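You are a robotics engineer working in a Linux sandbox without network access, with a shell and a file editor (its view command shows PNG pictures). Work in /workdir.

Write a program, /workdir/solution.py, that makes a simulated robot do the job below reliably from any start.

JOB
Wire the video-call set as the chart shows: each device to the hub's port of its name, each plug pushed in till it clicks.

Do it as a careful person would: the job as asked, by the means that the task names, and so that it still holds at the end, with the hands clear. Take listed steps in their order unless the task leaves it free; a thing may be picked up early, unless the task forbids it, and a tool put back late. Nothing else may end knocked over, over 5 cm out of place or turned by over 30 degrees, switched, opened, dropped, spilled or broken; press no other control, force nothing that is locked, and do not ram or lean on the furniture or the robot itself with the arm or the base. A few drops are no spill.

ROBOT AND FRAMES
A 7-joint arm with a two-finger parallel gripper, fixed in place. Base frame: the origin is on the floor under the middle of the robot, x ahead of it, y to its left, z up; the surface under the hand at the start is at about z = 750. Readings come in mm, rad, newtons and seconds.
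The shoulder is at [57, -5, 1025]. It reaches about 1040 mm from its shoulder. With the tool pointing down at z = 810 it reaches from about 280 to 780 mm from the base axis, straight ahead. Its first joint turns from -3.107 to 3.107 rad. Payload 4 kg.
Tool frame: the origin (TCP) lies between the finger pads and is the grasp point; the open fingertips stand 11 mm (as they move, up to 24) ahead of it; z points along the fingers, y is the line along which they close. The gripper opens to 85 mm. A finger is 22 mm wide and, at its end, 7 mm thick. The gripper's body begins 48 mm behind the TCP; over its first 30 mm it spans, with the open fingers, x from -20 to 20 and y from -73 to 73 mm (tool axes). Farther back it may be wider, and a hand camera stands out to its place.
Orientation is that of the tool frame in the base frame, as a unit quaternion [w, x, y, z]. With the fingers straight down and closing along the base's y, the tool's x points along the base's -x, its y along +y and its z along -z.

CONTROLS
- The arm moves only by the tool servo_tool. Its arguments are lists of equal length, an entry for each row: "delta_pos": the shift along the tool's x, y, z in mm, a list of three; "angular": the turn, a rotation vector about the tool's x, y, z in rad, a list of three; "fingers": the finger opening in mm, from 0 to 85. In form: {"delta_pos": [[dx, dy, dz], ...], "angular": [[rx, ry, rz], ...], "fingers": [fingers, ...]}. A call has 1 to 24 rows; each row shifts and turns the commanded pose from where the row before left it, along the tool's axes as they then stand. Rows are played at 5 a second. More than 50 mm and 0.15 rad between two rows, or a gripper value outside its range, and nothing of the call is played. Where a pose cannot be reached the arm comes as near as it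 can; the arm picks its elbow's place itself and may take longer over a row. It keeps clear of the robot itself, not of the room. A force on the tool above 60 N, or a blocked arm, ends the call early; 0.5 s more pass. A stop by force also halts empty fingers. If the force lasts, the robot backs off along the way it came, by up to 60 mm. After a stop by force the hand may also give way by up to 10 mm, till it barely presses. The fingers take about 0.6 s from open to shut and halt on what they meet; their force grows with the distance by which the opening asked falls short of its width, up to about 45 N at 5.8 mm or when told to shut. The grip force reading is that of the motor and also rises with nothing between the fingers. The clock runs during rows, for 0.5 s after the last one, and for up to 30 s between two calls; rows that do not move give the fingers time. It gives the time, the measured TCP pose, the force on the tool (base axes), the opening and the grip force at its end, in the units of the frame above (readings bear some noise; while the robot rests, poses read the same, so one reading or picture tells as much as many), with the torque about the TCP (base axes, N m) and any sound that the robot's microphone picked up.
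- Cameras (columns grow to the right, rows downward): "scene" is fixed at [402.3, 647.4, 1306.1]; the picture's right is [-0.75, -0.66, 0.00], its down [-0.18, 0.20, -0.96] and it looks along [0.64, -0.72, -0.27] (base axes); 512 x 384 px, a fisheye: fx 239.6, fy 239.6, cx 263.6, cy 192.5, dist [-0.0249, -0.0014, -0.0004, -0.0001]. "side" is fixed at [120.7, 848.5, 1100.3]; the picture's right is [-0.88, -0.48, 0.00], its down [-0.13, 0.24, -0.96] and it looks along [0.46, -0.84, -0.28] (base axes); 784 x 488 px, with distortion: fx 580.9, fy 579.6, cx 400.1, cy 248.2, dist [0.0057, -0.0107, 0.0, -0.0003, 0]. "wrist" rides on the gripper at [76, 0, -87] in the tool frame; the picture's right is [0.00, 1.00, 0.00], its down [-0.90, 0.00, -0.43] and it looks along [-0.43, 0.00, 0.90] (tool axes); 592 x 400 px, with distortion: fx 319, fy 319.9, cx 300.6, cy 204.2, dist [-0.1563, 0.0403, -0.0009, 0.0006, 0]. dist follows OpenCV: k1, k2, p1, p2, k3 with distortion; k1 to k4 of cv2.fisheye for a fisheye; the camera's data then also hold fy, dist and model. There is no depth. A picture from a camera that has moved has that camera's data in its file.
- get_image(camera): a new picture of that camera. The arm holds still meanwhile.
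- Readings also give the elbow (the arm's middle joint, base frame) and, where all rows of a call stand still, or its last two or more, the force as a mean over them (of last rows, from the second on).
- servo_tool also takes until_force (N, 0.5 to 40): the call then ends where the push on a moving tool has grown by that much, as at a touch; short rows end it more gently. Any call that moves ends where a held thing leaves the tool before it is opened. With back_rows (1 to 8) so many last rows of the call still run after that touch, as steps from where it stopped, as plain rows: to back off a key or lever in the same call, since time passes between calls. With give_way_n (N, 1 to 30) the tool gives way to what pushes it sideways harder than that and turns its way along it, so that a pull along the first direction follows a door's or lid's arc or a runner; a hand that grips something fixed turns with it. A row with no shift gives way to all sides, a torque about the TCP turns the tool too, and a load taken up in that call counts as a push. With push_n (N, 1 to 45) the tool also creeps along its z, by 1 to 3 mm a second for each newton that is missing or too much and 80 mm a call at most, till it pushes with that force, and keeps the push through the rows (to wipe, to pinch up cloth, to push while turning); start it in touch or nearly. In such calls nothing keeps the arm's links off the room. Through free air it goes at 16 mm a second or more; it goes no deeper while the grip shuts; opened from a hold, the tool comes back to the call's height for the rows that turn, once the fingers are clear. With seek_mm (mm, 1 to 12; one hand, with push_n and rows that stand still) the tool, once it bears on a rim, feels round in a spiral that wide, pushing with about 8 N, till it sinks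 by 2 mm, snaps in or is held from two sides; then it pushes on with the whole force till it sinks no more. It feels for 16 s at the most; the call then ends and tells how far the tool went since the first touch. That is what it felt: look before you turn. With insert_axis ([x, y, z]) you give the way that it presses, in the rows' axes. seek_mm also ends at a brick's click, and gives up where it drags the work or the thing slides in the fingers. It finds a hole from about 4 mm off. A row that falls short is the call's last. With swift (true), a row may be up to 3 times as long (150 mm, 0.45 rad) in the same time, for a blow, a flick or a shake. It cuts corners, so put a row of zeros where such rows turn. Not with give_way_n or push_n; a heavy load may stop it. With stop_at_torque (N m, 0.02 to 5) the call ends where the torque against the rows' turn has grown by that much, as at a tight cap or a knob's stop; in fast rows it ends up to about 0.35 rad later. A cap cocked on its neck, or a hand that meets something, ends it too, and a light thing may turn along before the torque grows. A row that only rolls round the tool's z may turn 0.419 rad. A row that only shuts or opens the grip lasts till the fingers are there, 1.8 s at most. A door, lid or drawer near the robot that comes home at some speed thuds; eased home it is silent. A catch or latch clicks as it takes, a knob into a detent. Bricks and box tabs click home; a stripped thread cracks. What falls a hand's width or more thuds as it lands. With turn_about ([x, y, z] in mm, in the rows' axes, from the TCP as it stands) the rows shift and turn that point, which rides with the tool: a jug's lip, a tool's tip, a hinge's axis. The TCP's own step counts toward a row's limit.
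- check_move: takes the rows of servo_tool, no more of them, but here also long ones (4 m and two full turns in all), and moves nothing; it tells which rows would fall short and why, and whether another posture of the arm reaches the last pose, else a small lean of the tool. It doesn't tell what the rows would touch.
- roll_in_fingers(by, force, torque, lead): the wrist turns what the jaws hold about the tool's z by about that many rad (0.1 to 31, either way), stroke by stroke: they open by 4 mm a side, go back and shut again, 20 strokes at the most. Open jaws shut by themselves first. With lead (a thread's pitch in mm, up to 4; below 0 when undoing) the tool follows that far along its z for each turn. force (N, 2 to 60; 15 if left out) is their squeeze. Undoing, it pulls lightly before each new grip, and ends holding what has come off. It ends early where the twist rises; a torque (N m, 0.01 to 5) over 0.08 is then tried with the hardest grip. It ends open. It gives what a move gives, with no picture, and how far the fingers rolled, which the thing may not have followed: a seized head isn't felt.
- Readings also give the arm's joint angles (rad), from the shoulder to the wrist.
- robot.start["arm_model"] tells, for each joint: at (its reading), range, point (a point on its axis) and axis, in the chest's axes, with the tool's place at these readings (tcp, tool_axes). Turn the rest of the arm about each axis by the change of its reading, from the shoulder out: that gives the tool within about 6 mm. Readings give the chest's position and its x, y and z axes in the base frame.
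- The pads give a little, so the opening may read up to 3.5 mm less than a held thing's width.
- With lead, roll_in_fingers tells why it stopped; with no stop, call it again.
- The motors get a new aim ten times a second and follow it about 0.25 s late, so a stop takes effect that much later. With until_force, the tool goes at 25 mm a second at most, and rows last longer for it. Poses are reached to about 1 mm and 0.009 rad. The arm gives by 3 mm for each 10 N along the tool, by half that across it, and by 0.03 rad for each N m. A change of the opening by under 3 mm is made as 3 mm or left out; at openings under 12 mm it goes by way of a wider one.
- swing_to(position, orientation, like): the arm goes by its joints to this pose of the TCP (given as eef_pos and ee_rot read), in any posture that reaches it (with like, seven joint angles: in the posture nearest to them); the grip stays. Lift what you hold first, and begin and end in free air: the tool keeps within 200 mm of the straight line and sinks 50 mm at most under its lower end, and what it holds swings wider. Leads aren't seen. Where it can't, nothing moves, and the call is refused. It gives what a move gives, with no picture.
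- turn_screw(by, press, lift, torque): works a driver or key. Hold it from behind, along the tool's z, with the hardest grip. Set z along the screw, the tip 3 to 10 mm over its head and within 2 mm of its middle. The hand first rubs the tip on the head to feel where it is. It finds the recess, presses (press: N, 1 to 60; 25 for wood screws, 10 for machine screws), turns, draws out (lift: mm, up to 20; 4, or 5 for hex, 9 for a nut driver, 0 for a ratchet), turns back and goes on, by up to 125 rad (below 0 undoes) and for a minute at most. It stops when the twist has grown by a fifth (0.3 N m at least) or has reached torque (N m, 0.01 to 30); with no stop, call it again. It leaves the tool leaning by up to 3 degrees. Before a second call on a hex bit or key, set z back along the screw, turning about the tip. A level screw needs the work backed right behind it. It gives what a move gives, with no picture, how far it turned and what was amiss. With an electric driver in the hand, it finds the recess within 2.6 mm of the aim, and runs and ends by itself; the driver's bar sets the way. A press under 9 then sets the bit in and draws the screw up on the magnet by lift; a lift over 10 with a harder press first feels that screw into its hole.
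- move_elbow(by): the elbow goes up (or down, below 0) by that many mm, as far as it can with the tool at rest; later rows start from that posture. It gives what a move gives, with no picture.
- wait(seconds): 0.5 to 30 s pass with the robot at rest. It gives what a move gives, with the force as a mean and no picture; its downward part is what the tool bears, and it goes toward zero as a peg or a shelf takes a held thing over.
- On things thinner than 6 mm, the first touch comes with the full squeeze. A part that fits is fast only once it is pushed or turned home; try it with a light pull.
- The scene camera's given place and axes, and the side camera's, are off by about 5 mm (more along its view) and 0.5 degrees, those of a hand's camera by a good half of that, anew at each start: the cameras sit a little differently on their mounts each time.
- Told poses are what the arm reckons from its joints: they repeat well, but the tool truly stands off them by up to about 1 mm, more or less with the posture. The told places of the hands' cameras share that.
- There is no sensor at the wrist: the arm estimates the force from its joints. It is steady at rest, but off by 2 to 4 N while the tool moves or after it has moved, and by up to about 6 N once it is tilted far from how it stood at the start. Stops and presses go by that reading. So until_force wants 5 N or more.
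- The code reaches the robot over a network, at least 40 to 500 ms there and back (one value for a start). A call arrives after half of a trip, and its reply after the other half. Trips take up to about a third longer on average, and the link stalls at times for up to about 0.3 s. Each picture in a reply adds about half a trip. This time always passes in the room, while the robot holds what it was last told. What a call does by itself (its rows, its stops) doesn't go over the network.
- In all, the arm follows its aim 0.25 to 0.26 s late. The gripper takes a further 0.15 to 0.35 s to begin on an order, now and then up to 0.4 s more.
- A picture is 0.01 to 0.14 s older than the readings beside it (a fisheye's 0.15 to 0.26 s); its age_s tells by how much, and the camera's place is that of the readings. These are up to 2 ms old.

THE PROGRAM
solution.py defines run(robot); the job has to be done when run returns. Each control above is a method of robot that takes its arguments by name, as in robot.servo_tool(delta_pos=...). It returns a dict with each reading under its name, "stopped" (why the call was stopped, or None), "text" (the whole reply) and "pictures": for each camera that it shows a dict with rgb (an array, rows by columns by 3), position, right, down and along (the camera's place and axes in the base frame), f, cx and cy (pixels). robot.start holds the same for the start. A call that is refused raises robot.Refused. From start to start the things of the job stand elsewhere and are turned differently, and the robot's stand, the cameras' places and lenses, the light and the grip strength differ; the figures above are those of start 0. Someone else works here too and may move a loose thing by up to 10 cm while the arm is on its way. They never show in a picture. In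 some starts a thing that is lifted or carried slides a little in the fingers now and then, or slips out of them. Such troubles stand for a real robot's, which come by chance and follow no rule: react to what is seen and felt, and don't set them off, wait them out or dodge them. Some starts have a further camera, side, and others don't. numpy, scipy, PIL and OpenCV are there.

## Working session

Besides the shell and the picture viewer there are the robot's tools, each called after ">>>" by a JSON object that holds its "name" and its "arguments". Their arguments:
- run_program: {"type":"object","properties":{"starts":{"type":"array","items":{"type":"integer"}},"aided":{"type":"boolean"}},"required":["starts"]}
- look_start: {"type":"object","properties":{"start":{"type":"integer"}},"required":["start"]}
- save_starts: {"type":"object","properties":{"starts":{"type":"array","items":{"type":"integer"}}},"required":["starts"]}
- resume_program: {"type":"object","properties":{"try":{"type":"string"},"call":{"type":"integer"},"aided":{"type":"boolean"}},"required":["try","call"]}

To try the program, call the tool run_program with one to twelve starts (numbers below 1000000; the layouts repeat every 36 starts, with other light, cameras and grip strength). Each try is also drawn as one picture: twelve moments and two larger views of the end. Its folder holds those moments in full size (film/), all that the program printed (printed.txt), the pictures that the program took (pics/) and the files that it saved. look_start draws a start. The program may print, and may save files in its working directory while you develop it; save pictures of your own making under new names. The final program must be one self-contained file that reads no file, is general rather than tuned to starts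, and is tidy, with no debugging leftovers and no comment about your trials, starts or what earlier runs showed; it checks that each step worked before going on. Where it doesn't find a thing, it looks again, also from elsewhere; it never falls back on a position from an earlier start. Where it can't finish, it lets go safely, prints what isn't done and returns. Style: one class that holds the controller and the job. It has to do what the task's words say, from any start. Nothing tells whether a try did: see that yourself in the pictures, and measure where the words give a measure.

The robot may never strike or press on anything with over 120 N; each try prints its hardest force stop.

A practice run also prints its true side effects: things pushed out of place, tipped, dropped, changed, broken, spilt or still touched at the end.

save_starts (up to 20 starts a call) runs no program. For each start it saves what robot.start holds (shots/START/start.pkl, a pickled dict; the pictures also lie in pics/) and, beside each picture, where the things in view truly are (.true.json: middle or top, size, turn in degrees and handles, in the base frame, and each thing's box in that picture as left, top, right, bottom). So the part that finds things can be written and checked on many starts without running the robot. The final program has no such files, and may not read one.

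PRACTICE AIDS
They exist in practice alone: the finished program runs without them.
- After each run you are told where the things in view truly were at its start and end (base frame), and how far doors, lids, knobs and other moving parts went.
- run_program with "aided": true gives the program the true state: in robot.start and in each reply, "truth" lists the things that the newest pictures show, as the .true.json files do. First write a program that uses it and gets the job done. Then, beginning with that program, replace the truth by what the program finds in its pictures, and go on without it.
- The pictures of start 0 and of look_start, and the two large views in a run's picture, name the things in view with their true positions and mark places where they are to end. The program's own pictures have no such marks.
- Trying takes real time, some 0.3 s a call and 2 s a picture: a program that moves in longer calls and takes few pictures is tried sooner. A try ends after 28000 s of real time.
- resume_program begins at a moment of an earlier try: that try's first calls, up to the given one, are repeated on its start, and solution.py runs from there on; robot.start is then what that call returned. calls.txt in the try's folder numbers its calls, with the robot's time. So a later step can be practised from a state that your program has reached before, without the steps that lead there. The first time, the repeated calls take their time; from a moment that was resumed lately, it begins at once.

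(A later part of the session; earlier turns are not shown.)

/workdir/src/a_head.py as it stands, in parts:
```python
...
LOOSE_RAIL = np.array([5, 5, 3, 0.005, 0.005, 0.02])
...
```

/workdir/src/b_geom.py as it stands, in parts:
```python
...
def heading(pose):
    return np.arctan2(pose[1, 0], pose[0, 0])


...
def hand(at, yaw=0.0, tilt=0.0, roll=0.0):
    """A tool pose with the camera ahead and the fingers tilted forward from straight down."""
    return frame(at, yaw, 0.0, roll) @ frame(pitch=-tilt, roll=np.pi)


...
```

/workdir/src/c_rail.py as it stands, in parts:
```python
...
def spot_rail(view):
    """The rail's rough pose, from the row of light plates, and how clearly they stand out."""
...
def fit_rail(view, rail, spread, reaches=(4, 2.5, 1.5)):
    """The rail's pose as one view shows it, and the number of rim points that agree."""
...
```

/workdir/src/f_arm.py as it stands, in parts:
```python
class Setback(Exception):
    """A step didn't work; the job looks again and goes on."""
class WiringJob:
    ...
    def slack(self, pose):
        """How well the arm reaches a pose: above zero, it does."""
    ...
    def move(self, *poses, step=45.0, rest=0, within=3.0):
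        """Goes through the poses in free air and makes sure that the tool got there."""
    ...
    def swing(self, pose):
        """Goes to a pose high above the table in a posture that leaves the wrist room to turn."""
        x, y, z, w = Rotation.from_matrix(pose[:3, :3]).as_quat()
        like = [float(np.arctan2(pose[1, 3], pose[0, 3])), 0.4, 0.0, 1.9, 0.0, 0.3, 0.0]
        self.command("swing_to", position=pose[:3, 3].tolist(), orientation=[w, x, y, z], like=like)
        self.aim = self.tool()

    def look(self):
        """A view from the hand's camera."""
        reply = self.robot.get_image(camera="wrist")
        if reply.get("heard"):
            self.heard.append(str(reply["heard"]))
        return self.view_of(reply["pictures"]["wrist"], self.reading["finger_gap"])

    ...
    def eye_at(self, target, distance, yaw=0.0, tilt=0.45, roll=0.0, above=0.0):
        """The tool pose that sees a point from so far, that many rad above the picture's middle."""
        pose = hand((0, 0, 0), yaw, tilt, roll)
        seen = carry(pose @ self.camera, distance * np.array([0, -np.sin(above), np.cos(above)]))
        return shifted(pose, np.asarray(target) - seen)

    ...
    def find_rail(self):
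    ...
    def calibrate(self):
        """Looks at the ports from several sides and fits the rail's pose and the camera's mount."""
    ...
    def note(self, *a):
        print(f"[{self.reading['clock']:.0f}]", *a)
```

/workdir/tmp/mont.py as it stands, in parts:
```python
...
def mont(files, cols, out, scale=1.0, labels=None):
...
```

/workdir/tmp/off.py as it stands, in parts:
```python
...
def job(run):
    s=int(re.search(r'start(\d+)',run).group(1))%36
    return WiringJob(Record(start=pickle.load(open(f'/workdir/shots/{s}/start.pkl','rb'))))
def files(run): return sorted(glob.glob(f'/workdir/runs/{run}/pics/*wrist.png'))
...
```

View /workdir/tmp/a.png

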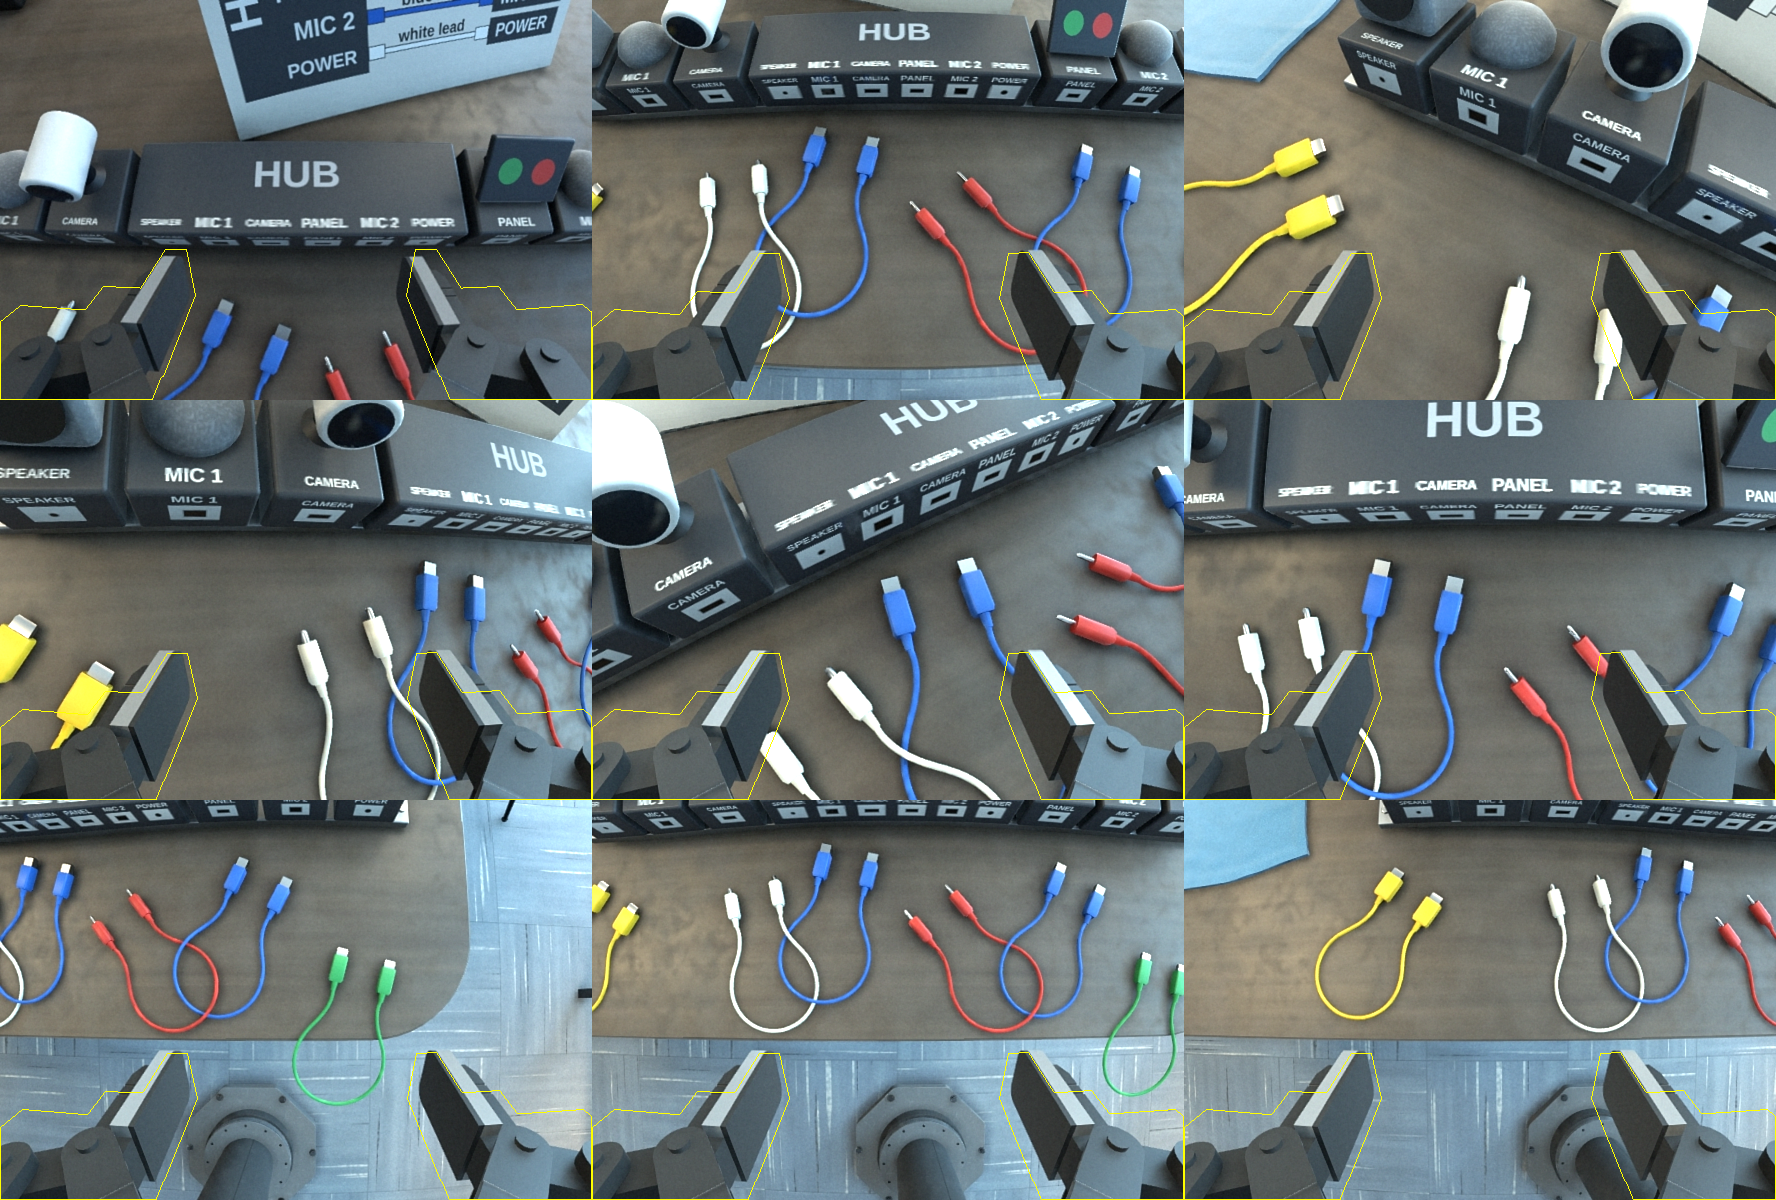

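```bash
cd /workdir && ls && ls runs && cat mk.sh && for f in src/*.py; do echo "=== $f"; cat $f; done
```

```text
__pycache__
main.py
mk.sh
pics
runs
shots
solution.py
src
start0
tmp
002_start1
004_start0
005_start0
006_start0
007_start0
008_start0
009_start0
010_start0
011_start0
012_start10
012_start17
012_start24
012_start30
#!/bin/bash
# usage: mk.sh tail.py
cd /workdir; cat src/[a-z]_*.py > main.py; cat main.py $1 > solution.py; python3 -m py_compile solution.py
=== src/a_head.py
"""Wires the video-call set: six leads, each from a device to the hub's port of the same name.

Lengths are in mm, angles in rad, forces in N. Poses are 4 x 4 matrices in the robot's base frame.
The rail's frame lies in the middle of the hub's face, at the height of the ports, with x into the
ports and y to the left. A plug's frame lies in the middle of its body, with x towards its tip.
"""
from types import SimpleNamespace as Record

import cv2
import numpy as np
from scipy import ndimage
from scipy.spatial.transform import Rotation

# The wiring chart: name, colour of the lead, and the y of the device's and the hub's port.
CHART = (
    ("SPEAKER", "red", 345.0, 110.0),
    ("MIC 1", "blue", 265.0, 66.0),
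    ("CAMERA", "yellow", 185.0, 22.0),
    ("PANEL", "green", -185.0, -22.0),
    ("MIC 2", "blue", -265.0, -66.0),
    ("POWER", "white", -345.0, -110.0),
)
PORTS = np.array(sorted(y for row in CHART for y in row[2:]))
PLATE = (15.0, 10.0)  # half width and half height of the light plate round a port
PORT_HEIGHT = 37.0  # above the table
TABLE = 750.0

OPEN = 85.0
LOOSE_RAIL = np.array([5, 5, 3, 0.005, 0.005, 0.02])


def finger_blocks(gap):
    """The corners of blocks (tool frame) that enclose the fingers at this opening."""
    tip = 24 - 13 * (gap / OPEN) ** 2.5
    blocks = []
    for side in (-1, 1):
        inner = gap / 2
        for depth, ys, zs in ((11, (inner, inner + 8), (tip - 38, tip)),
                              (14, (inner + 2, inner + 18), (tip - 60, tip - 26)),
                              (20, (inner + 6, max(inner + 32, 62)), (-75, tip - 42))):
            blocks.append(np.array([(x, side * y, z) for x in (-depth, depth) for y in ys for z in zs]))
    return blocks

=== src/b_geom.py

# ------------------------------------------------------------------------------------ geometry
def frame(at=(0, 0, 0), yaw=0.0, pitch=0.0, roll=0.0):
    """A pose from its place and angles; a positive pitch lowers its x axis."""
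    pose = np.eye(4)
    pose[:3, :3] = Rotation.from_euler("ZYX", [yaw, pitch, roll]).as_matrix()
    pose[:3, 3] = at
    return pose


def nudge(step):
    """A pose from a shift and a rotation vector."""
    pose = np.eye(4)
    pose[:3, :3] = Rotation.from_rotvec(step[3:6]).as_matrix()
    pose[:3, 3] = step[:3]
    return pose


def between(start, end):
    """The shift and rotation vector that lead from one pose to another, in the first one's axes."""
    step = np.linalg.inv(start) @ end
    return np.r_[step[:3, 3], Rotation.from_matrix(step[:3, :3]).as_rotvec()]


def shifted(pose, by):
    """The pose, shifted along the base's axes."""
    return frame(by) @ pose


def carry(pose, points):
    """Points of the pose's frame in the frame that the pose is given in."""
    return np.asarray(points, float) @ pose[:3, :3].T + pose[:3, 3]


def heading(pose):
    return np.arctan2(pose[1, 0], pose[0, 0])


def wrapped(angle):
    return (angle + np.pi) % (2 * np.pi) - np.pi


def hand(at, yaw=0.0, tilt=0.0, roll=0.0):
    """A tool pose with the camera ahead and the fingers tilted forward from straight down."""
    return frame(at, yaw, 0.0, roll) @ frame(pitch=-tilt, roll=np.pi)


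def camera_pose(picture):
    pose = np.eye(4)
    axes = np.array([picture["right"], picture["down"], picture["along"]]).T
    pose[:3, :3] = Rotation.from_matrix(axes).as_matrix()
    pose[:3, 3] = picture["position"]
    return pose


def project(view, points, pose=None):
    """Pixels of points in a view; what lies far outside the lens's field stays outside."""
    local = carry(np.linalg.inv(view.pose if pose is None else pose), points)
    flat = local[..., :2] / np.maximum(local[..., 2:], 1.0)
    x, y = np.moveaxis(np.clip(flat, -2.0, 2.0), -1, 0)
    k1, k2, p1, p2, k3 = view.dist
    r2 = x * x + y * y
    gain = 1 + r2 * (k1 + r2 * (k2 + r2 * k3))
    bent = np.stack([x * gain + 2 * p1 * x * y + p2 * (r2 + 2 * x * x),
                     y * gain + p1 * (r2 + 2 * y * y) + 2 * p2 * x * y], -1)
    return bent * view.focal + view.centre


def sample(image, pixels, outside=np.nan):
    """A one-channel image's values at the pixels."""
    return ndimage.map_coordinates(image, [pixels[..., 1], pixels[..., 0]], order=1, cval=outside)


def find_edges(image, pixels, outward, reach):
    """Where the image falls off most steeply along each outward direction, and by how much."""
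    steps = np.arange(-reach - 1.0, reach + 1.01, 0.25)
    profile = sample(image, pixels[:, None] + outward[:, None] * steps[:, None])
    slope = -ndimage.gaussian_filter1d(profile, 2.0, axis=1, order=1, mode="nearest") * 4
    slope = np.nan_to_num(slope, nan=-1.0)
    best = 4 + np.argmax((slope * (1 - 0.3 * (steps / reach) ** 2))[:, 4:-4], axis=1)
    rows = np.arange(len(pixels))
    before, peak, after = (slope[rows, best + k] for k in (-2, 0, 2))
    bend = before - 2 * peak + after
    fine = np.clip(0.5 * (before - after) / np.minimum(bend, -1e-9), -1, 1)
    good = (bend < 0) & (np.minimum(before, after) > 0)
    return steps[best] + 0.5 * fine, np.where(good, peak, 0.0)


def solve(misfit, start, spread, scale):
    """Robust least squares, with a prior of the given spread round zero."""
    guess = np.array(start, float)
    for _ in range(3):
        error = misfit(guess)
        slopes = np.stack([(misfit(guess + 1e-3 * step) - error) / 1e-3
                           for step in np.diag(spread)], 1)
        weight = 1 / (1 + (error / scale) ** 2) / scale ** 2
        normal = slopes.T @ (weight[:, None] * slopes) + np.eye(len(guess))
        guess -= spread * np.linalg.solve(normal, slopes.T @ (weight * error) + guess / spread)
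    return guess

=== src/c_rail.py

# ------------------------------------------------------------------------------ seeing the rail
def spot_rail(view):
    """The rail's rough pose, from the row of light plates, and how clearly they stand out."""
    xs, ys = np.arange(450.0, 860.0, 1.5), np.arange(-650.0, 850.0, 2.0)
    grid = np.stack(np.meshgrid(xs, ys, [TABLE + PORT_HEIGHT], indexing="ij"), -1)[:, :, 0]
    light = np.log(view.grey + 8)

    def at(y, z):
        return sample(light, project(view, grid + [0, y, z]))

    plate = np.min([at(y, z) for y in (-11, 11) for z in (-5, 0, 5)], 0)
    around = np.max([at(-21, 0), at(21, 0), at(-9, -16), at(9, -16)], 0)
    likeness = np.clip(np.nan_to_num(plate - around), 0, 0.5)
    best = (0.0, None)
    for yaw in np.radians(np.arange(-12, 12.1, 0.5)):
        score = sum(np.roll(likeness, (round(y * np.sin(yaw) / 1.5), round(-y * np.cos(yaw) / 2)),
                            (0, 1)) for y in PORTS)
        i, j = np.unravel_index(np.argmax(score), score.shape)
        if score[i, j] > best[0]:
            best = (score[i, j], frame(grid[i, j], yaw))
    return best[1], best[0]


def plate_edges(view, rail, reach):
    """Points on the plates' rims (rail frame), their outward directions and the pixels found."""
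    w, h = PLATE
    rim = [((0, s * w, z), (0, s, 0)) for s in (-1, 1) for z in np.linspace(-h + 3, h - 3, 6)]
    rim += [((0, y, s * h), (0, 0, s)) for s in (-1, 1) for y in np.linspace(-w + 3, w - 3, 8)]
    points = np.array([np.add(point, (0, y, 0)) for y in PORTS for point, _ in rim])
    out = np.array([way for _ in PORTS for _, way in rim], float)
    pixels = project(view, carry(rail, points))
    along = project(view, carry(rail, points + np.cross(out, (1, 0, 0)))) - pixels
    normal = along[:, ::-1] * [1, -1] / (np.linalg.norm(along, axis=1, keepdims=True) + 1e-9)
    growth = np.sum((project(view, carry(rail, points + out)) - pixels) * normal, 1)
    normal *= np.sign(growth)[:, None]
    offset, slope = find_edges(view.grey, pixels, normal, reach)
    level = np.nan_to_num(sample(view.grey, pixels), nan=1e6)
    keep = (slope > 0.08 * level) & (np.abs(growth) > 0.35) & (sample(view.free, pixels, 0) > 0.99)
    return Record(points=points[keep], normal=normal[keep],
                  pixels=(pixels + normal * offset[:, None])[keep])


def plate_misfit(view, edges, rail, pose=None):
    return np.sum((project(view, carry(rail, edges.points), pose) - edges.pixels) * edges.normal, 1)


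def fit_rail(view, rail, spread, reaches=(4, 2.5, 1.5)):
    """The rail's pose as one view shows it, and the number of rim points that agree."""
    step = np.zeros(6)
    for reach in reaches:
        edges = plate_edges(view, rail @ nudge(step), reach)
        step = solve(lambda s: plate_misfit(view, edges, rail @ nudge(s)), step, spread, reach / 4)
    fitted = rail @ nudge(step)
    return fitted, int(np.sum(np.abs(plate_misfit(view, edges, fitted)) < 0.7))

=== src/f_arm.py

class Setback(Exception):
    """A step didn't work; the job looks again and goes on."""


class WiringJob:
    """The arm's controller and the job."""

    def __init__(self, robot):
        self.robot = robot
        self.reading = robot.start
        self.aim = self.tool()
        self.fingers = OPEN
        self.heard = []
        model = robot.start["arm_model"]
        chest = np.eye(4)
        chest[:3, :3] = np.array(robot.start["chest axes"]).T
        chest[:3, 3] = robot.start["chest position"]
        joints = carry(chest, model["point"])
        self.shoulder = joints[1]
        self.upper_arm = np.linalg.norm(joints[3] - joints[1])
        self.forearm = np.linalg.norm(joints[5] - joints[3])
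        self.hand_length = np.linalg.norm(carry(chest, model["tcp"]) - joints[5])
        self.camera = np.linalg.inv(self.aim) @ camera_pose(robot.start["pictures"]["wrist"])
        self.mount = np.eye(4)  # how the camera sits off its told place
        self.rail = None
        self.table = TABLE

    # ---------------------------------------------------------------------------------- motion
    def tool(self):
        w, x, y, z = self.reading["ee_rot"]
        pose = frame(self.reading["eef_pos"])
        pose[:3, :3] = Rotation.from_quat([x, y, z, w]).as_matrix()
        return pose

    def force(self):
        return np.array(self.reading.get("mean force", self.reading["contact_force"]), float)

    def command(self, control, **arguments):
        self.reading = getattr(self.robot, control)(**arguments)
        if self.reading.get("heard"):
            self.heard.append(str(self.reading["heard"]))

    def slack(self, pose):
        """How well the arm reaches a pose: above zero, it does."""
        to_wrist = pose[:3, 3] - self.hand_length * pose[:3, 2] - self.shoulder
        span = np.linalg.norm(to_wrist)
        way = to_wrist / span
        up = np.array([0, 0, 1.0]) - way * way[2]
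        along = (span ** 2 + self.upper_arm ** 2 - self.forearm ** 2) / (2 * span)
        rise = np.sqrt(max(self.upper_arm ** 2 - along ** 2, 0.0))
        forearm = to_wrist - along * way - rise * up / np.linalg.norm(up)
        bend = np.arccos(np.clip(forearm @ pose[:3, 2] / np.linalg.norm(forearm), -1, 1))
        return min(span - 255, self.upper_arm + self.forearm - 12 - span, 200 * (1.95 - bend))

    def play(self, poses, step=45.0, rest=0, **options):
        """Plays rows from the aim through the poses. Tells whether all of them ran."""
        rows = []
        for pose in poses:
            move = between(self.aim, pose)
            count = int(max(1, np.ceil(np.linalg.norm(move[:3]) / step),
                            np.ceil(np.linalg.norm(move[3:]) / min(0.14, step / 120))))
            path = [self.aim @ nudge(move * k / count) for k in range(count + 1)]
            rows += [between(a, b) for a, b in zip(path, path[1:])]
            self.aim = pose
        rows += [np.zeros(6)] * rest
        for first in range(0, len(rows), 24):
            part = np.array(rows[first:first + 24])
            self.command("servo_tool", delta_pos=part[:, :3].tolist(), angular=part[:, 3:].tolist(),
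                         fingers=[self.fingers] * len(part), **options)
            if self.reading["stopped"] or "out of reach" in self.reading["text"]:
                self.aim = self.tool()
                return False
        return True

    def trust_reading(self):
        """Draws the aim towards the measured pose, so that no error builds up between them."""
        error = between(self.aim, self.tool())
        near = np.linalg.norm(error[:3]) < 2 and np.linalg.norm(error[3:]) < 0.015
        self.aim = self.aim @ nudge(error * (0.5 if near else 1.0))

    def move(self, *poses, step=45.0, rest=0, within=3.0):
        """Goes through the poses in free air and makes sure that the tool got there."""
        if min(map(self.slack, poses)) < -8:
            raise Setback("a pose is out of reach")
        for _ in range(3):
            self.trust_reading()
            ran = self.play(poses, step, rest)
            error = between(poses[-1], self.tool())
            if np.linalg.norm(error[:3]) < within and np.linalg.norm(error[3:]) < 0.03:
                return
            if not ran or np.linalg.norm(self.force()) > 12:
                raise Setback("the arm was held up on its way")
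            poses = poses[-1:]
        if np.linalg.norm(error[:3]) > 3:
            raise Setback("the arm doesn't reach its aim")

    def grip(self, opening):
        self.fingers = float(opening)
        self.play([self.aim], rest=2)

    def swing(self, pose):
        """Goes to a pose high above the table in a posture that leaves the wrist room to turn."""
        x, y, z, w = Rotation.from_matrix(pose[:3, :3]).as_quat()
        like = [float(np.arctan2(pose[1, 3], pose[0, 3])), 0.4, 0.0, 1.9, 0.0, 0.3, 0.0]
        self.command("swing_to", position=pose[:3, 3].tolist(), orientation=[w, x, y, z], like=like)
        self.aim = self.tool()

    def look(self):
        """A view from the hand's camera."""
        reply = self.robot.get_image(camera="wrist")
        if reply.get("heard"):
            self.heard.append(str(reply["heard"]))
        return self.view_of(reply["pictures"]["wrist"], self.reading["finger_gap"])

    def view_of(self, picture, gap):
        rgb = np.asarray(picture["rgb"], np.float32)
        view = Record(rgb=rgb, grey=rgb.mean(2), told=camera_pose(picture), dist=picture["dist"],
                      focal=np.array([picture["f"], picture["fy"]]),
                      centre=np.array([picture["cx"], picture["cy"]]), maps={})
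        view.pose = view.told @ self.mount
        view.free = np.ones(rgb.shape[:2], np.float32)
        for block in finger_blocks(gap):
            pixels = project(view, block, self.camera @ self.mount)
            cv2.fillConvexPoly(view.free, cv2.convexHull(np.round(pixels).astype(np.int32)), 0.0)
        return view

    def eye_at(self, target, distance, yaw=0.0, tilt=0.45, roll=0.0, above=0.0):
        """The tool pose that sees a point from so far, that many rad above the picture's middle."""
        pose = hand((0, 0, 0), yaw, tilt, roll)
        seen = carry(pose @ self.camera, distance * np.array([0, -np.sin(above), np.cos(above)]))
        return shifted(pose, np.asarray(target) - seen)

    # -------------------------------------------------------------------------------- the rail
    def find_rail(self):
        self.swing(hand((500, 100, 1020), tilt=0.6))
        for y in (100, 300, -100, 200, 0):
            self.move(hand((510, y, 935), tilt=0.78), rest=1)
            view = self.look()
            rough, score = spot_rail(view)
            if score > 2.0:
                self.rail, agreeing = fit_rail(view, rough, LOOSE_RAIL)
                if agreeing > 100:
                    return
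        raise Setback("the hub isn't to be seen")

    def calibrate(self):
        """Looks at the ports from several sides and fits the rail's pose and the camera's mount."""
        views = []
        for y, yaw, tilt, roll in ((260, 0.5, 0.9, 0.0), (200, -0.1, 0.6, -0.3), (60, -0.5, 0.8, 0.0),
                                   (0, 0.0, 0.45, 0.0), (-60, 0.5, 0.8, 0.0), (-200, 0.1, 0.6, 0.3),
                                   (-260, -0.5, 0.9, 0.0)):
            options = [self.eye_at(carry(self.rail, (0, y, 0)), 215, heading(self.rail) + yaw,
                                   tilt * less, roll, above) for less in (1.0, 0.85, 0.7, 0.55)
                       for above in (0.25,)]
            pose = next((pose for pose in options if self.slack(pose) > 0), None)
            if pose is not None:
                self.move(pose, rest=2)
                views.append(self.look())
        self.fit_mount(views)

    def fit_mount(self, views):
        found = []
        for view in views:
            seen, agreeing = fit_rail(view, self.rail, LOOSE_RAIL, (7, 4, 2.5, 1.5))
            if agreeing > 50:
                found.append((view, plate_edges(view, seen, 1.5)))
        if len(found) < 4:
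            raise Setback("the ports are not seen well enough")
        level = frame((*self.rail[:2, 3], TABLE + PORT_HEIGHT), heading(self.rail))

        def misfit(steps):
            mount, rail, *wobbles = map(nudge, steps.reshape(-1, 6))
            return np.concatenate([plate_misfit(view, edges, level @ rail, view.told @ mount @ wobble)
                                   for (view, edges), wobble in zip(found, wobbles)])

        spread = np.r_[[3] * 3, [0.006] * 3, 10, 10, 0.7, 1e-3, 1e-3, 0.05,
                       np.tile([0.3] * 3 + [0.001] * 3, len(found))]
        steps = np.zeros(len(spread))
        for scale in (4.0, 1.0, 0.5):
            steps = solve(misfit, steps, spread, scale)
        self.mount, self.rail = nudge(steps[:6]), level @ nudge(steps[6:12])
        self.table = self.rail[2, 3] - PORT_HEIGHT
        self.note("calib", steps[:12].round(4), np.abs(steps[12:].reshape(-1, 6)).max(0).round(4), np.median(np.abs(misfit(steps))).round(2), [len(e.points) for _, e in found], self.rail[:3, 3].round(1), heading(self.rail))

    def note(self, *a):
        print(f"[{self.reading['clock']:.0f}]", *a)
```

```bash
cd /workdir && cat tmp/off.py tmp/t1.py tmp/mont.py; ls tmp; ls shots/0 shots/0/pics; cat shots/0/pics/*wrist.true.json | head -80
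```

```text
import sys,glob,json,pickle,re
sys.path.insert(0,'/workdir'); sys.path.insert(0,'/workdir/tmp')
import numpy as np, cv2
import main as M
from main import *
from mont import mont
np.set_printoptions(precision=3,suppress=True,linewidth=200)
def pic(f):
    p=json.load(open(f[:-4]+'.json')); p['rgb']=cv2.imread(f)[...,::-1].copy(); return p
def job(run):
    s=int(re.search(r'start(\d+)',run).group(1))%36
    return WiringJob(Record(start=pickle.load(open(f'/workdir/shots/{s}/start.pkl','rb'))))
def files(run): return sorted(glob.glob(f'/workdir/runs/{run}/pics/*wrist.png'))
def bgr(v,g=1.): return np.clip(v.rgb[...,::-1]*g,0,255).astype(np.uint8).copy()

def run(robot):
    j = WiringJob(robot)
    print(j.camera.round(4).tolist())
    j.find_rail(); j.note(j.rail[:3,3].round(1), heading(j.rail), j.reading['joint angles'])
    j.calibrate()
    for y in (-270,0,270):
        j.move(j.eye_at(carry(j.rail,(-140,y,-37)),380,0,0.45,above=0.18),rest=1); j.look()
    j.note(j.reading['joint angles'])
import cv2, numpy as np, sys, os
def mont(files, cols, out, scale=1.0, labels=None):
    ims=[cv2.imread(f) if isinstance(f,str) else f for f in files]
    ims=[cv2.resize(i,None,fx=scale,fy=scale,interpolation=cv2.INTER_AREA if scale<1 else cv2.INTER_CUBIC) for i in ims]
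    h=max(i.shape[0] for i in ims); w=max(i.shape[1] for i in ims)
    rows=(len(ims)+cols-1)//cols
    M=np.zeros((rows*h,cols*w,3),np.uint8)
    for k,i in enumerate(ims):
        r,c=divmod(k,cols); M[r*h:r*h+i.shape[0],c*w:c*w+i.shape[1]]=i
        if labels: cv2.putText(M,str(labels[k]),(c*w+5,r*h+20),0,0.6,(0,255,255),2)
    cv2.imwrite(out,M)
a.png
b.png
base.py
m1.py
m2.py
mont.py
off.py
t1.py
shots/0:
pics
start.pkl

shots/0/pics:
000_scene.json
000_scene.png
000_scene.true.json
000_side.json
000_side.png
000_side.true.json
000_wrist.json
000_wrist.png
000_wrist.true.json
{"time_s": 0.0, "things": [{"name": "red lead", "centre": [506.0, -22.0, 753.0], "corners": [[479.0, -71.0, 752.0], [586.0, -19.0, 756.0], [565.0, 32.0, 756.0], [454.0, -2.0, 752.0]], "top_z": 756.0, "box": [181, 117, 265, 215]}, {"name": "red plug", "centre": [588.0, 42.0, 756.0], "size": [12.0, 12.0, 54.0], "yaw": -68.0, "tilt": 90, "foot_top_z": [750.0, 762.0], "box": [263, 200, 280, 232]}, {"name": "red plug", "centre": [609.0, -10.0, 756.0], "size": [12.0, 12.0, 54.0], "yaw": -68.0, "tilt": 90, "foot_top_z": [750.0, 762.0], "box": [227, 214, 247, 245]}, {"name": "blue lead", "centre": [508.0, 245.0, 753.0], "corners": [[566.0, 190.0, 756.0], [588.0, 242.0, 756.0], [486.0, 296.0, 752.0], [454.0, 230.0, 752.0]], "top_z": 756.0, "box": [376, 119, 461, 217]}, {"name": "blue plug", "centre": [611.0, 232.0, 756.0], "size": [15.0, 13.0, 53.0], "yaw": -113.0, "tilt": 90, "foot_top_z": [750.0, 763.0], "box": [390, 216, 413, 246]}, {"name": "blue plug", "centre": [589.0, 180.0, 756.0], "size": [15.0, 13.0, 53.0], "yaw": -113.0, "tilt": 90, "foot_top_z": [750.0, 763.0], "box": [357, 201, 380, 234]}, {"name": "yellow lead", "centre": [454.0, 449.0, 752.0], "corners": [[528.0, 418.0, 755.0], [530.0, 474.0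, 755.0], [415.0, 489.0, 752.0], [409.0, 416.0, 752.0]], "top_z": 755.0, "box": [525, 81, 601, 181]}, {"name": "yellow plug", "centre": [552.0, 473.0, 755.0], "size": [20.0, 11.0, 49.0], "yaw": -92.0, "tilt": 90, "foot_top_z": [750.0, 761.0], "box": [547, 179, 568, 210]}, {"name": "yellow plug", "centre": [550.0, 417.0, 755.0], "size": [20.0, 11.0, 49.0], "yaw": -92.0, "tilt": 90, "foot_top_z": [750.0, 761.0], "box": [516, 178, 536, 209]}, {"name": "green lead", "centre": [495.0, -236.0, 752.0], "corners": [[557.0, -286.0, 755.0], [575.0, -233.0, 755.0], [469.0, -186.0, 752.0], [442.0, -254.0, 752.0]], "top_z": 755.0, "box": [43, 112, 114, 208]}, {"name": "green plug", "centre": [597.0, -240.0, 755.0], "size": [16.0, 10.0, 49.0], "yaw": -108.0, "tilt": 90, "foot_top_z": [750.0, 760.0], "box": [86, 207, 99, 235]}, {"name": "green plug", "centre": [578.0, -293.0, 755.0], "size": [16.0, 10.0, 49.0], "yaw": -109.0, "tilt": 90, "foot_top_z": [750.0, 760.0], "box": [54, 196, 66, 225]}, {"name": "blue lead", "centre": [485.0, -189.0, 755.0], "corners": [[488.0, -242.0, 758.0], [564.0, -158.0, 757.0], [521.0, -122.0, 756.0], [428.0, -194.0, 754.0]], "top_z": 758.0, "box": [65, 103, 154, 201]}, {"name": "blue plug", "centre": [541.0, -108.0, 756.0], "size": [15.0, 13.0, 53.0], "yaw": -54.0, "tilt": 90, "foot_top_z": [750.0, 763.0], "box": [150, 171, 181, 203]}, {"name": "blue plug", "centre": [582.0, -142.0, 757.0], "size": [15.0, 13.0, 53.0], "yaw": -50.0, "tilt": 89, "foot_top_z": [750.0, 764.0], "box": [133, 199, 164, 228]}, {"name": "white lead", "centre": [409.0, 308.0, 751.0], "corners": [[480.0, 273.0, 758.0], [487.0, 329.0, 756.0], [369.0, 347.0, 748.0], [364.0, 274.0, 747.0]], "top_z": 758.0, "box": [435, 38, 521, 150]}]}
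```

```bash
cd /workdir && cat > tmp/x.py <<'E'
from off import *
fs=[]
for r in ['012_start10','012_start24','012_start30']:
    fs+=files(r)[-3:]
mont(fs,3,'/workdir/tmp/a.png',1.0)
E
cd tmp && python3 x.py; ls ../runs/012_start10 ../runs/012_start10/pics; cat ../runs/012_start10/printed.txt
```

```text
../runs/012_start10:
calls.txt
film
film.png
pics
printed.txt
solution.py

../runs/012_start10/pics:
000_scene.json
000_scene.png
000_side.json
000_side.png
000_wrist.json
000_wrist.png
004_wrist.json
004_wrist.png
007_wrist.json
007_wrist.png
009_wrist.json
009_wrist.png
011_wrist.json
011_wrist.png
014_wrist.json
014_wrist.png
016_wrist.json
016_wrist.png
018_wrist.json
018_wrist.png
021_wrist.json
021_wrist.png
023_wrist.json
023_wrist.png
026_wrist.json
026_wrist.png
028_wrist.json
028_wrist.png
[[-0.0023, -0.9021, -0.4315, 75.7273], [1.0, -0.0019, -0.0014, -0.1516], [0.0005, -0.4315, 0.9021, -86.3516], [0.0, 0.0, 0.0, 1.0]]
[13] [608.9 200.3 786.3] -0.005707282642945708 [1.36, 0.478, 1.285, 2.421, 0.841, -0.333, -1.215]
[29] calib [ 3.2930e-01 -3.0438e+00  2.5513e+00  8.0000e-03  0.0000e+00 -5.0000e-03
  4.7455e+00 -5.3730e-01 -6.6200e-01 -0.0000e+00  4.2000e-03  5.1000e-03] [3.415e-01 2.180e-01 2.442e-01 3.000e-04 1.400e-03 2.400e-03] 0.21 [127, 203, 248, 210, 230, 210, 138] [613.6 199.7 786.3] -0.000590629692989735
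[38] [1.339, 0.504, 0.22, 1.395, 0.34, 1.084, -1.29]
```

View /workdir/tmp/a.png

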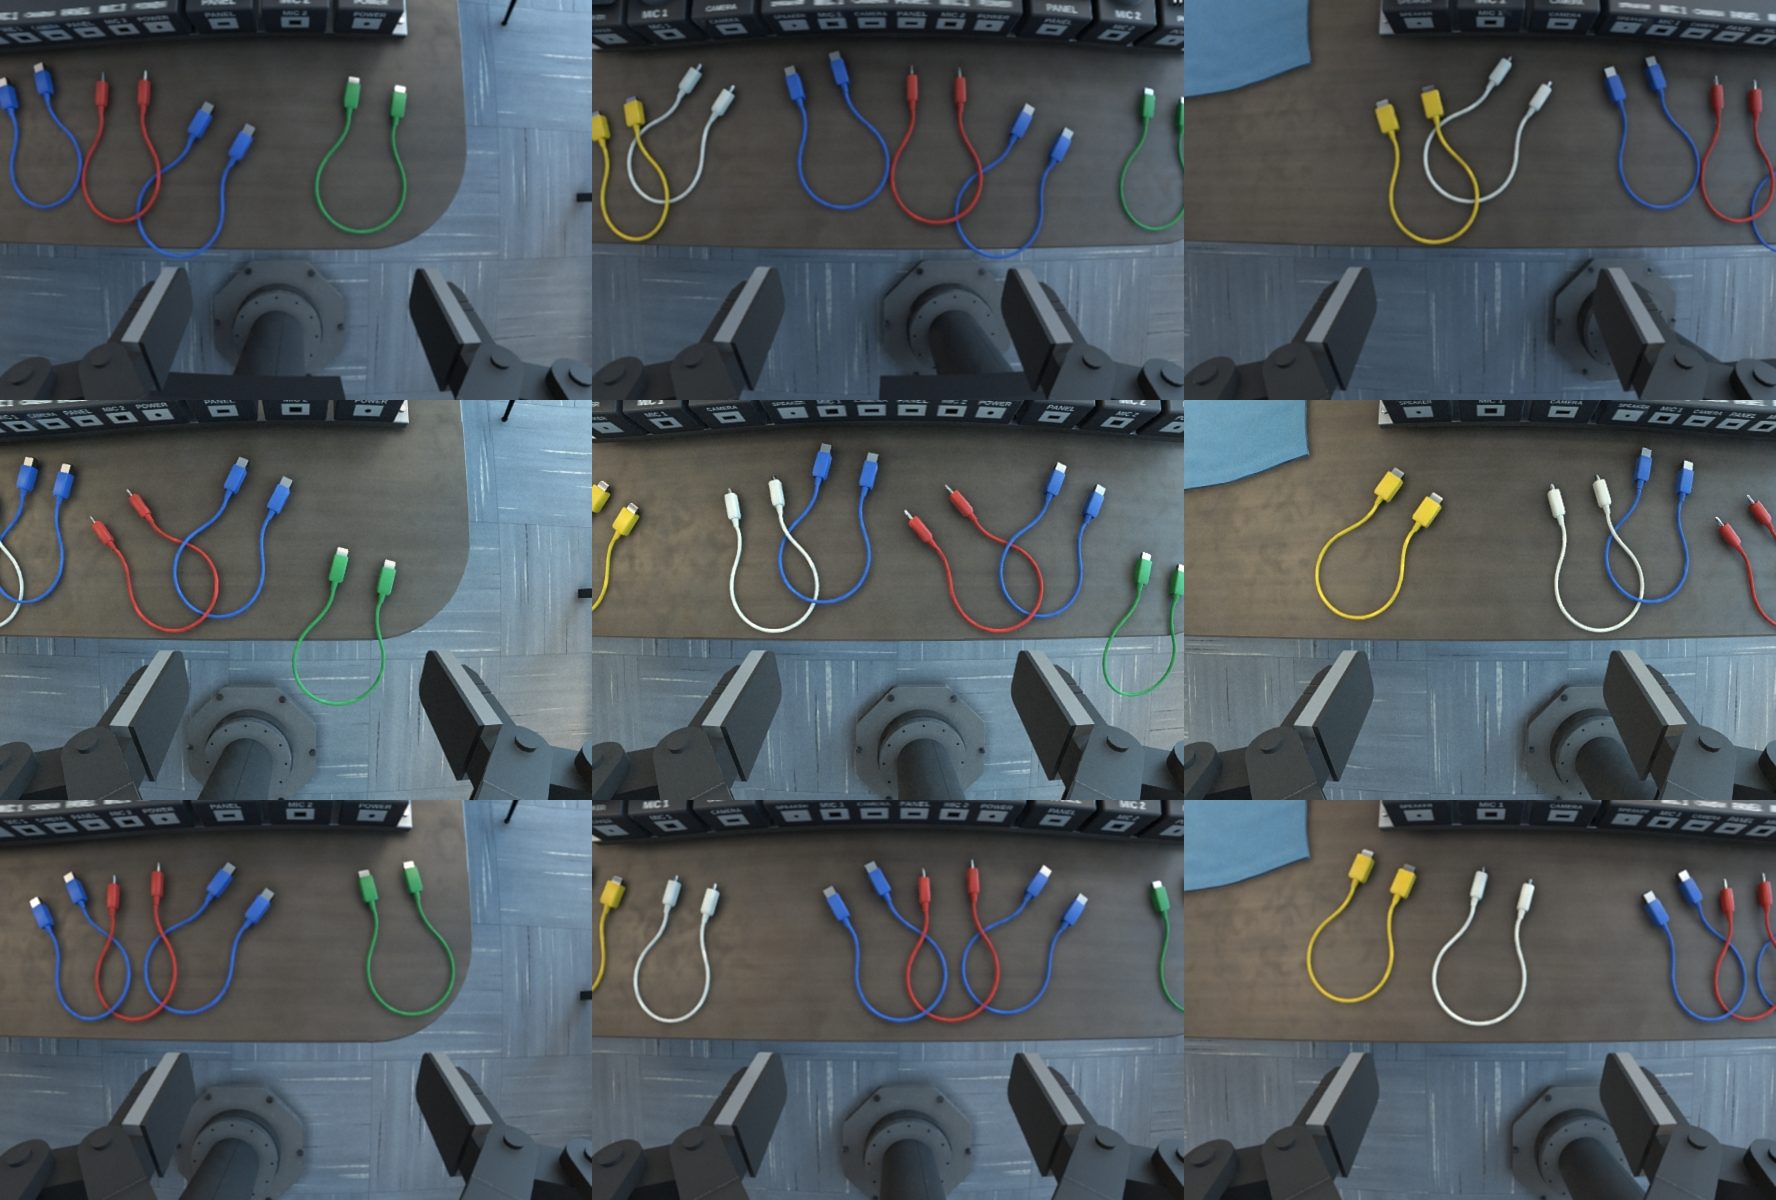

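View /workdir/start0/pics/000_side.png

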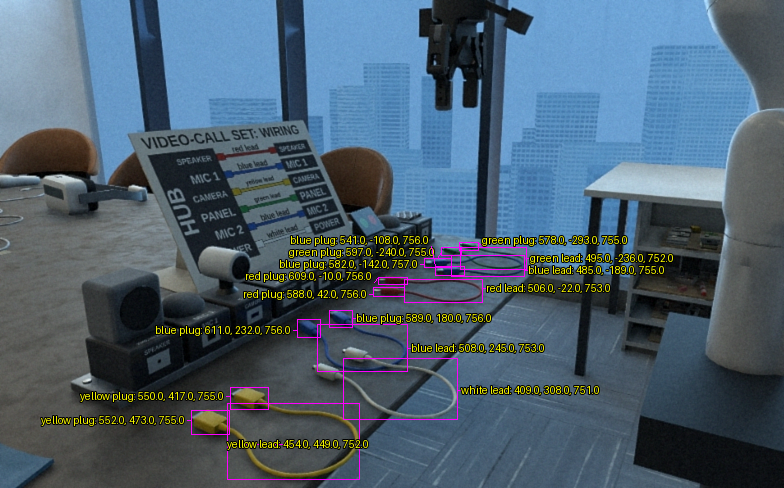

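```bash
cd /workdir && python3 - <<'E'
s=open('src/f_arm.py').read()
old=s[s.index("    def find_rail(self):"):s.index("    def calibrate(self):")]
new='''    def find_rail(self):
        self.swing(hand((500, 100, 1020), tilt=0.6))
        for y in (100, 300, -100, 200, 0):
            self.move(hand((500, y, 980), tilt=0.7), rest=1)
            rough, score = spot_rail(self.look())
            if score < 1.5:
                continue
            self.move(self.eye_at(rough[:3, 3], 290, heading(rough), 0.65, above=0.25), rest=1)
            view = self.look()
            rough, score = spot_rail(view)
            if score > 2.0:
                self.rail, agreeing = fit_rail(view, rough, LOOSE_RAIL)
                self.note("rail", score, agreeing, self.rail[:3, 3].round(1))
                if agreeing > 100:
                    return
        raise Setback("the hub isn't to be seen")

'''
s=s.replace(old,new)
open('src/f_arm.py','w').write(s)
E
./mk.sh tmp/t1.py; cat > tmp/x.py <<'E'
from off import *
ims=[];lab=[]
for s in range(36):
    im=cv2.imread(f'/workdir/shots/{s}/pics/000_wrist.png')[:300]
    ims.append(im);lab.append(s)
mont(ims,6,'/workdir/tmp/a.png',0.5,lab)
j=job('start17')
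for x in (560,712):
  p=j.eye_at((x,100,787),290,0,0.65,above=0.25);print(p[:3,3],j.slack(p))
print(j.slack(hand((500,100,980),tilt=.7)),j.slack(hand((500,0,980),tilt=.7)))
E
cd tmp && python3 x.py
```

```text
[424.552 100.151 933.194] -1.9164371811336594
[576.552 100.151 933.194] 118.52159100246541
65.54431237377838 48.955023309664
```

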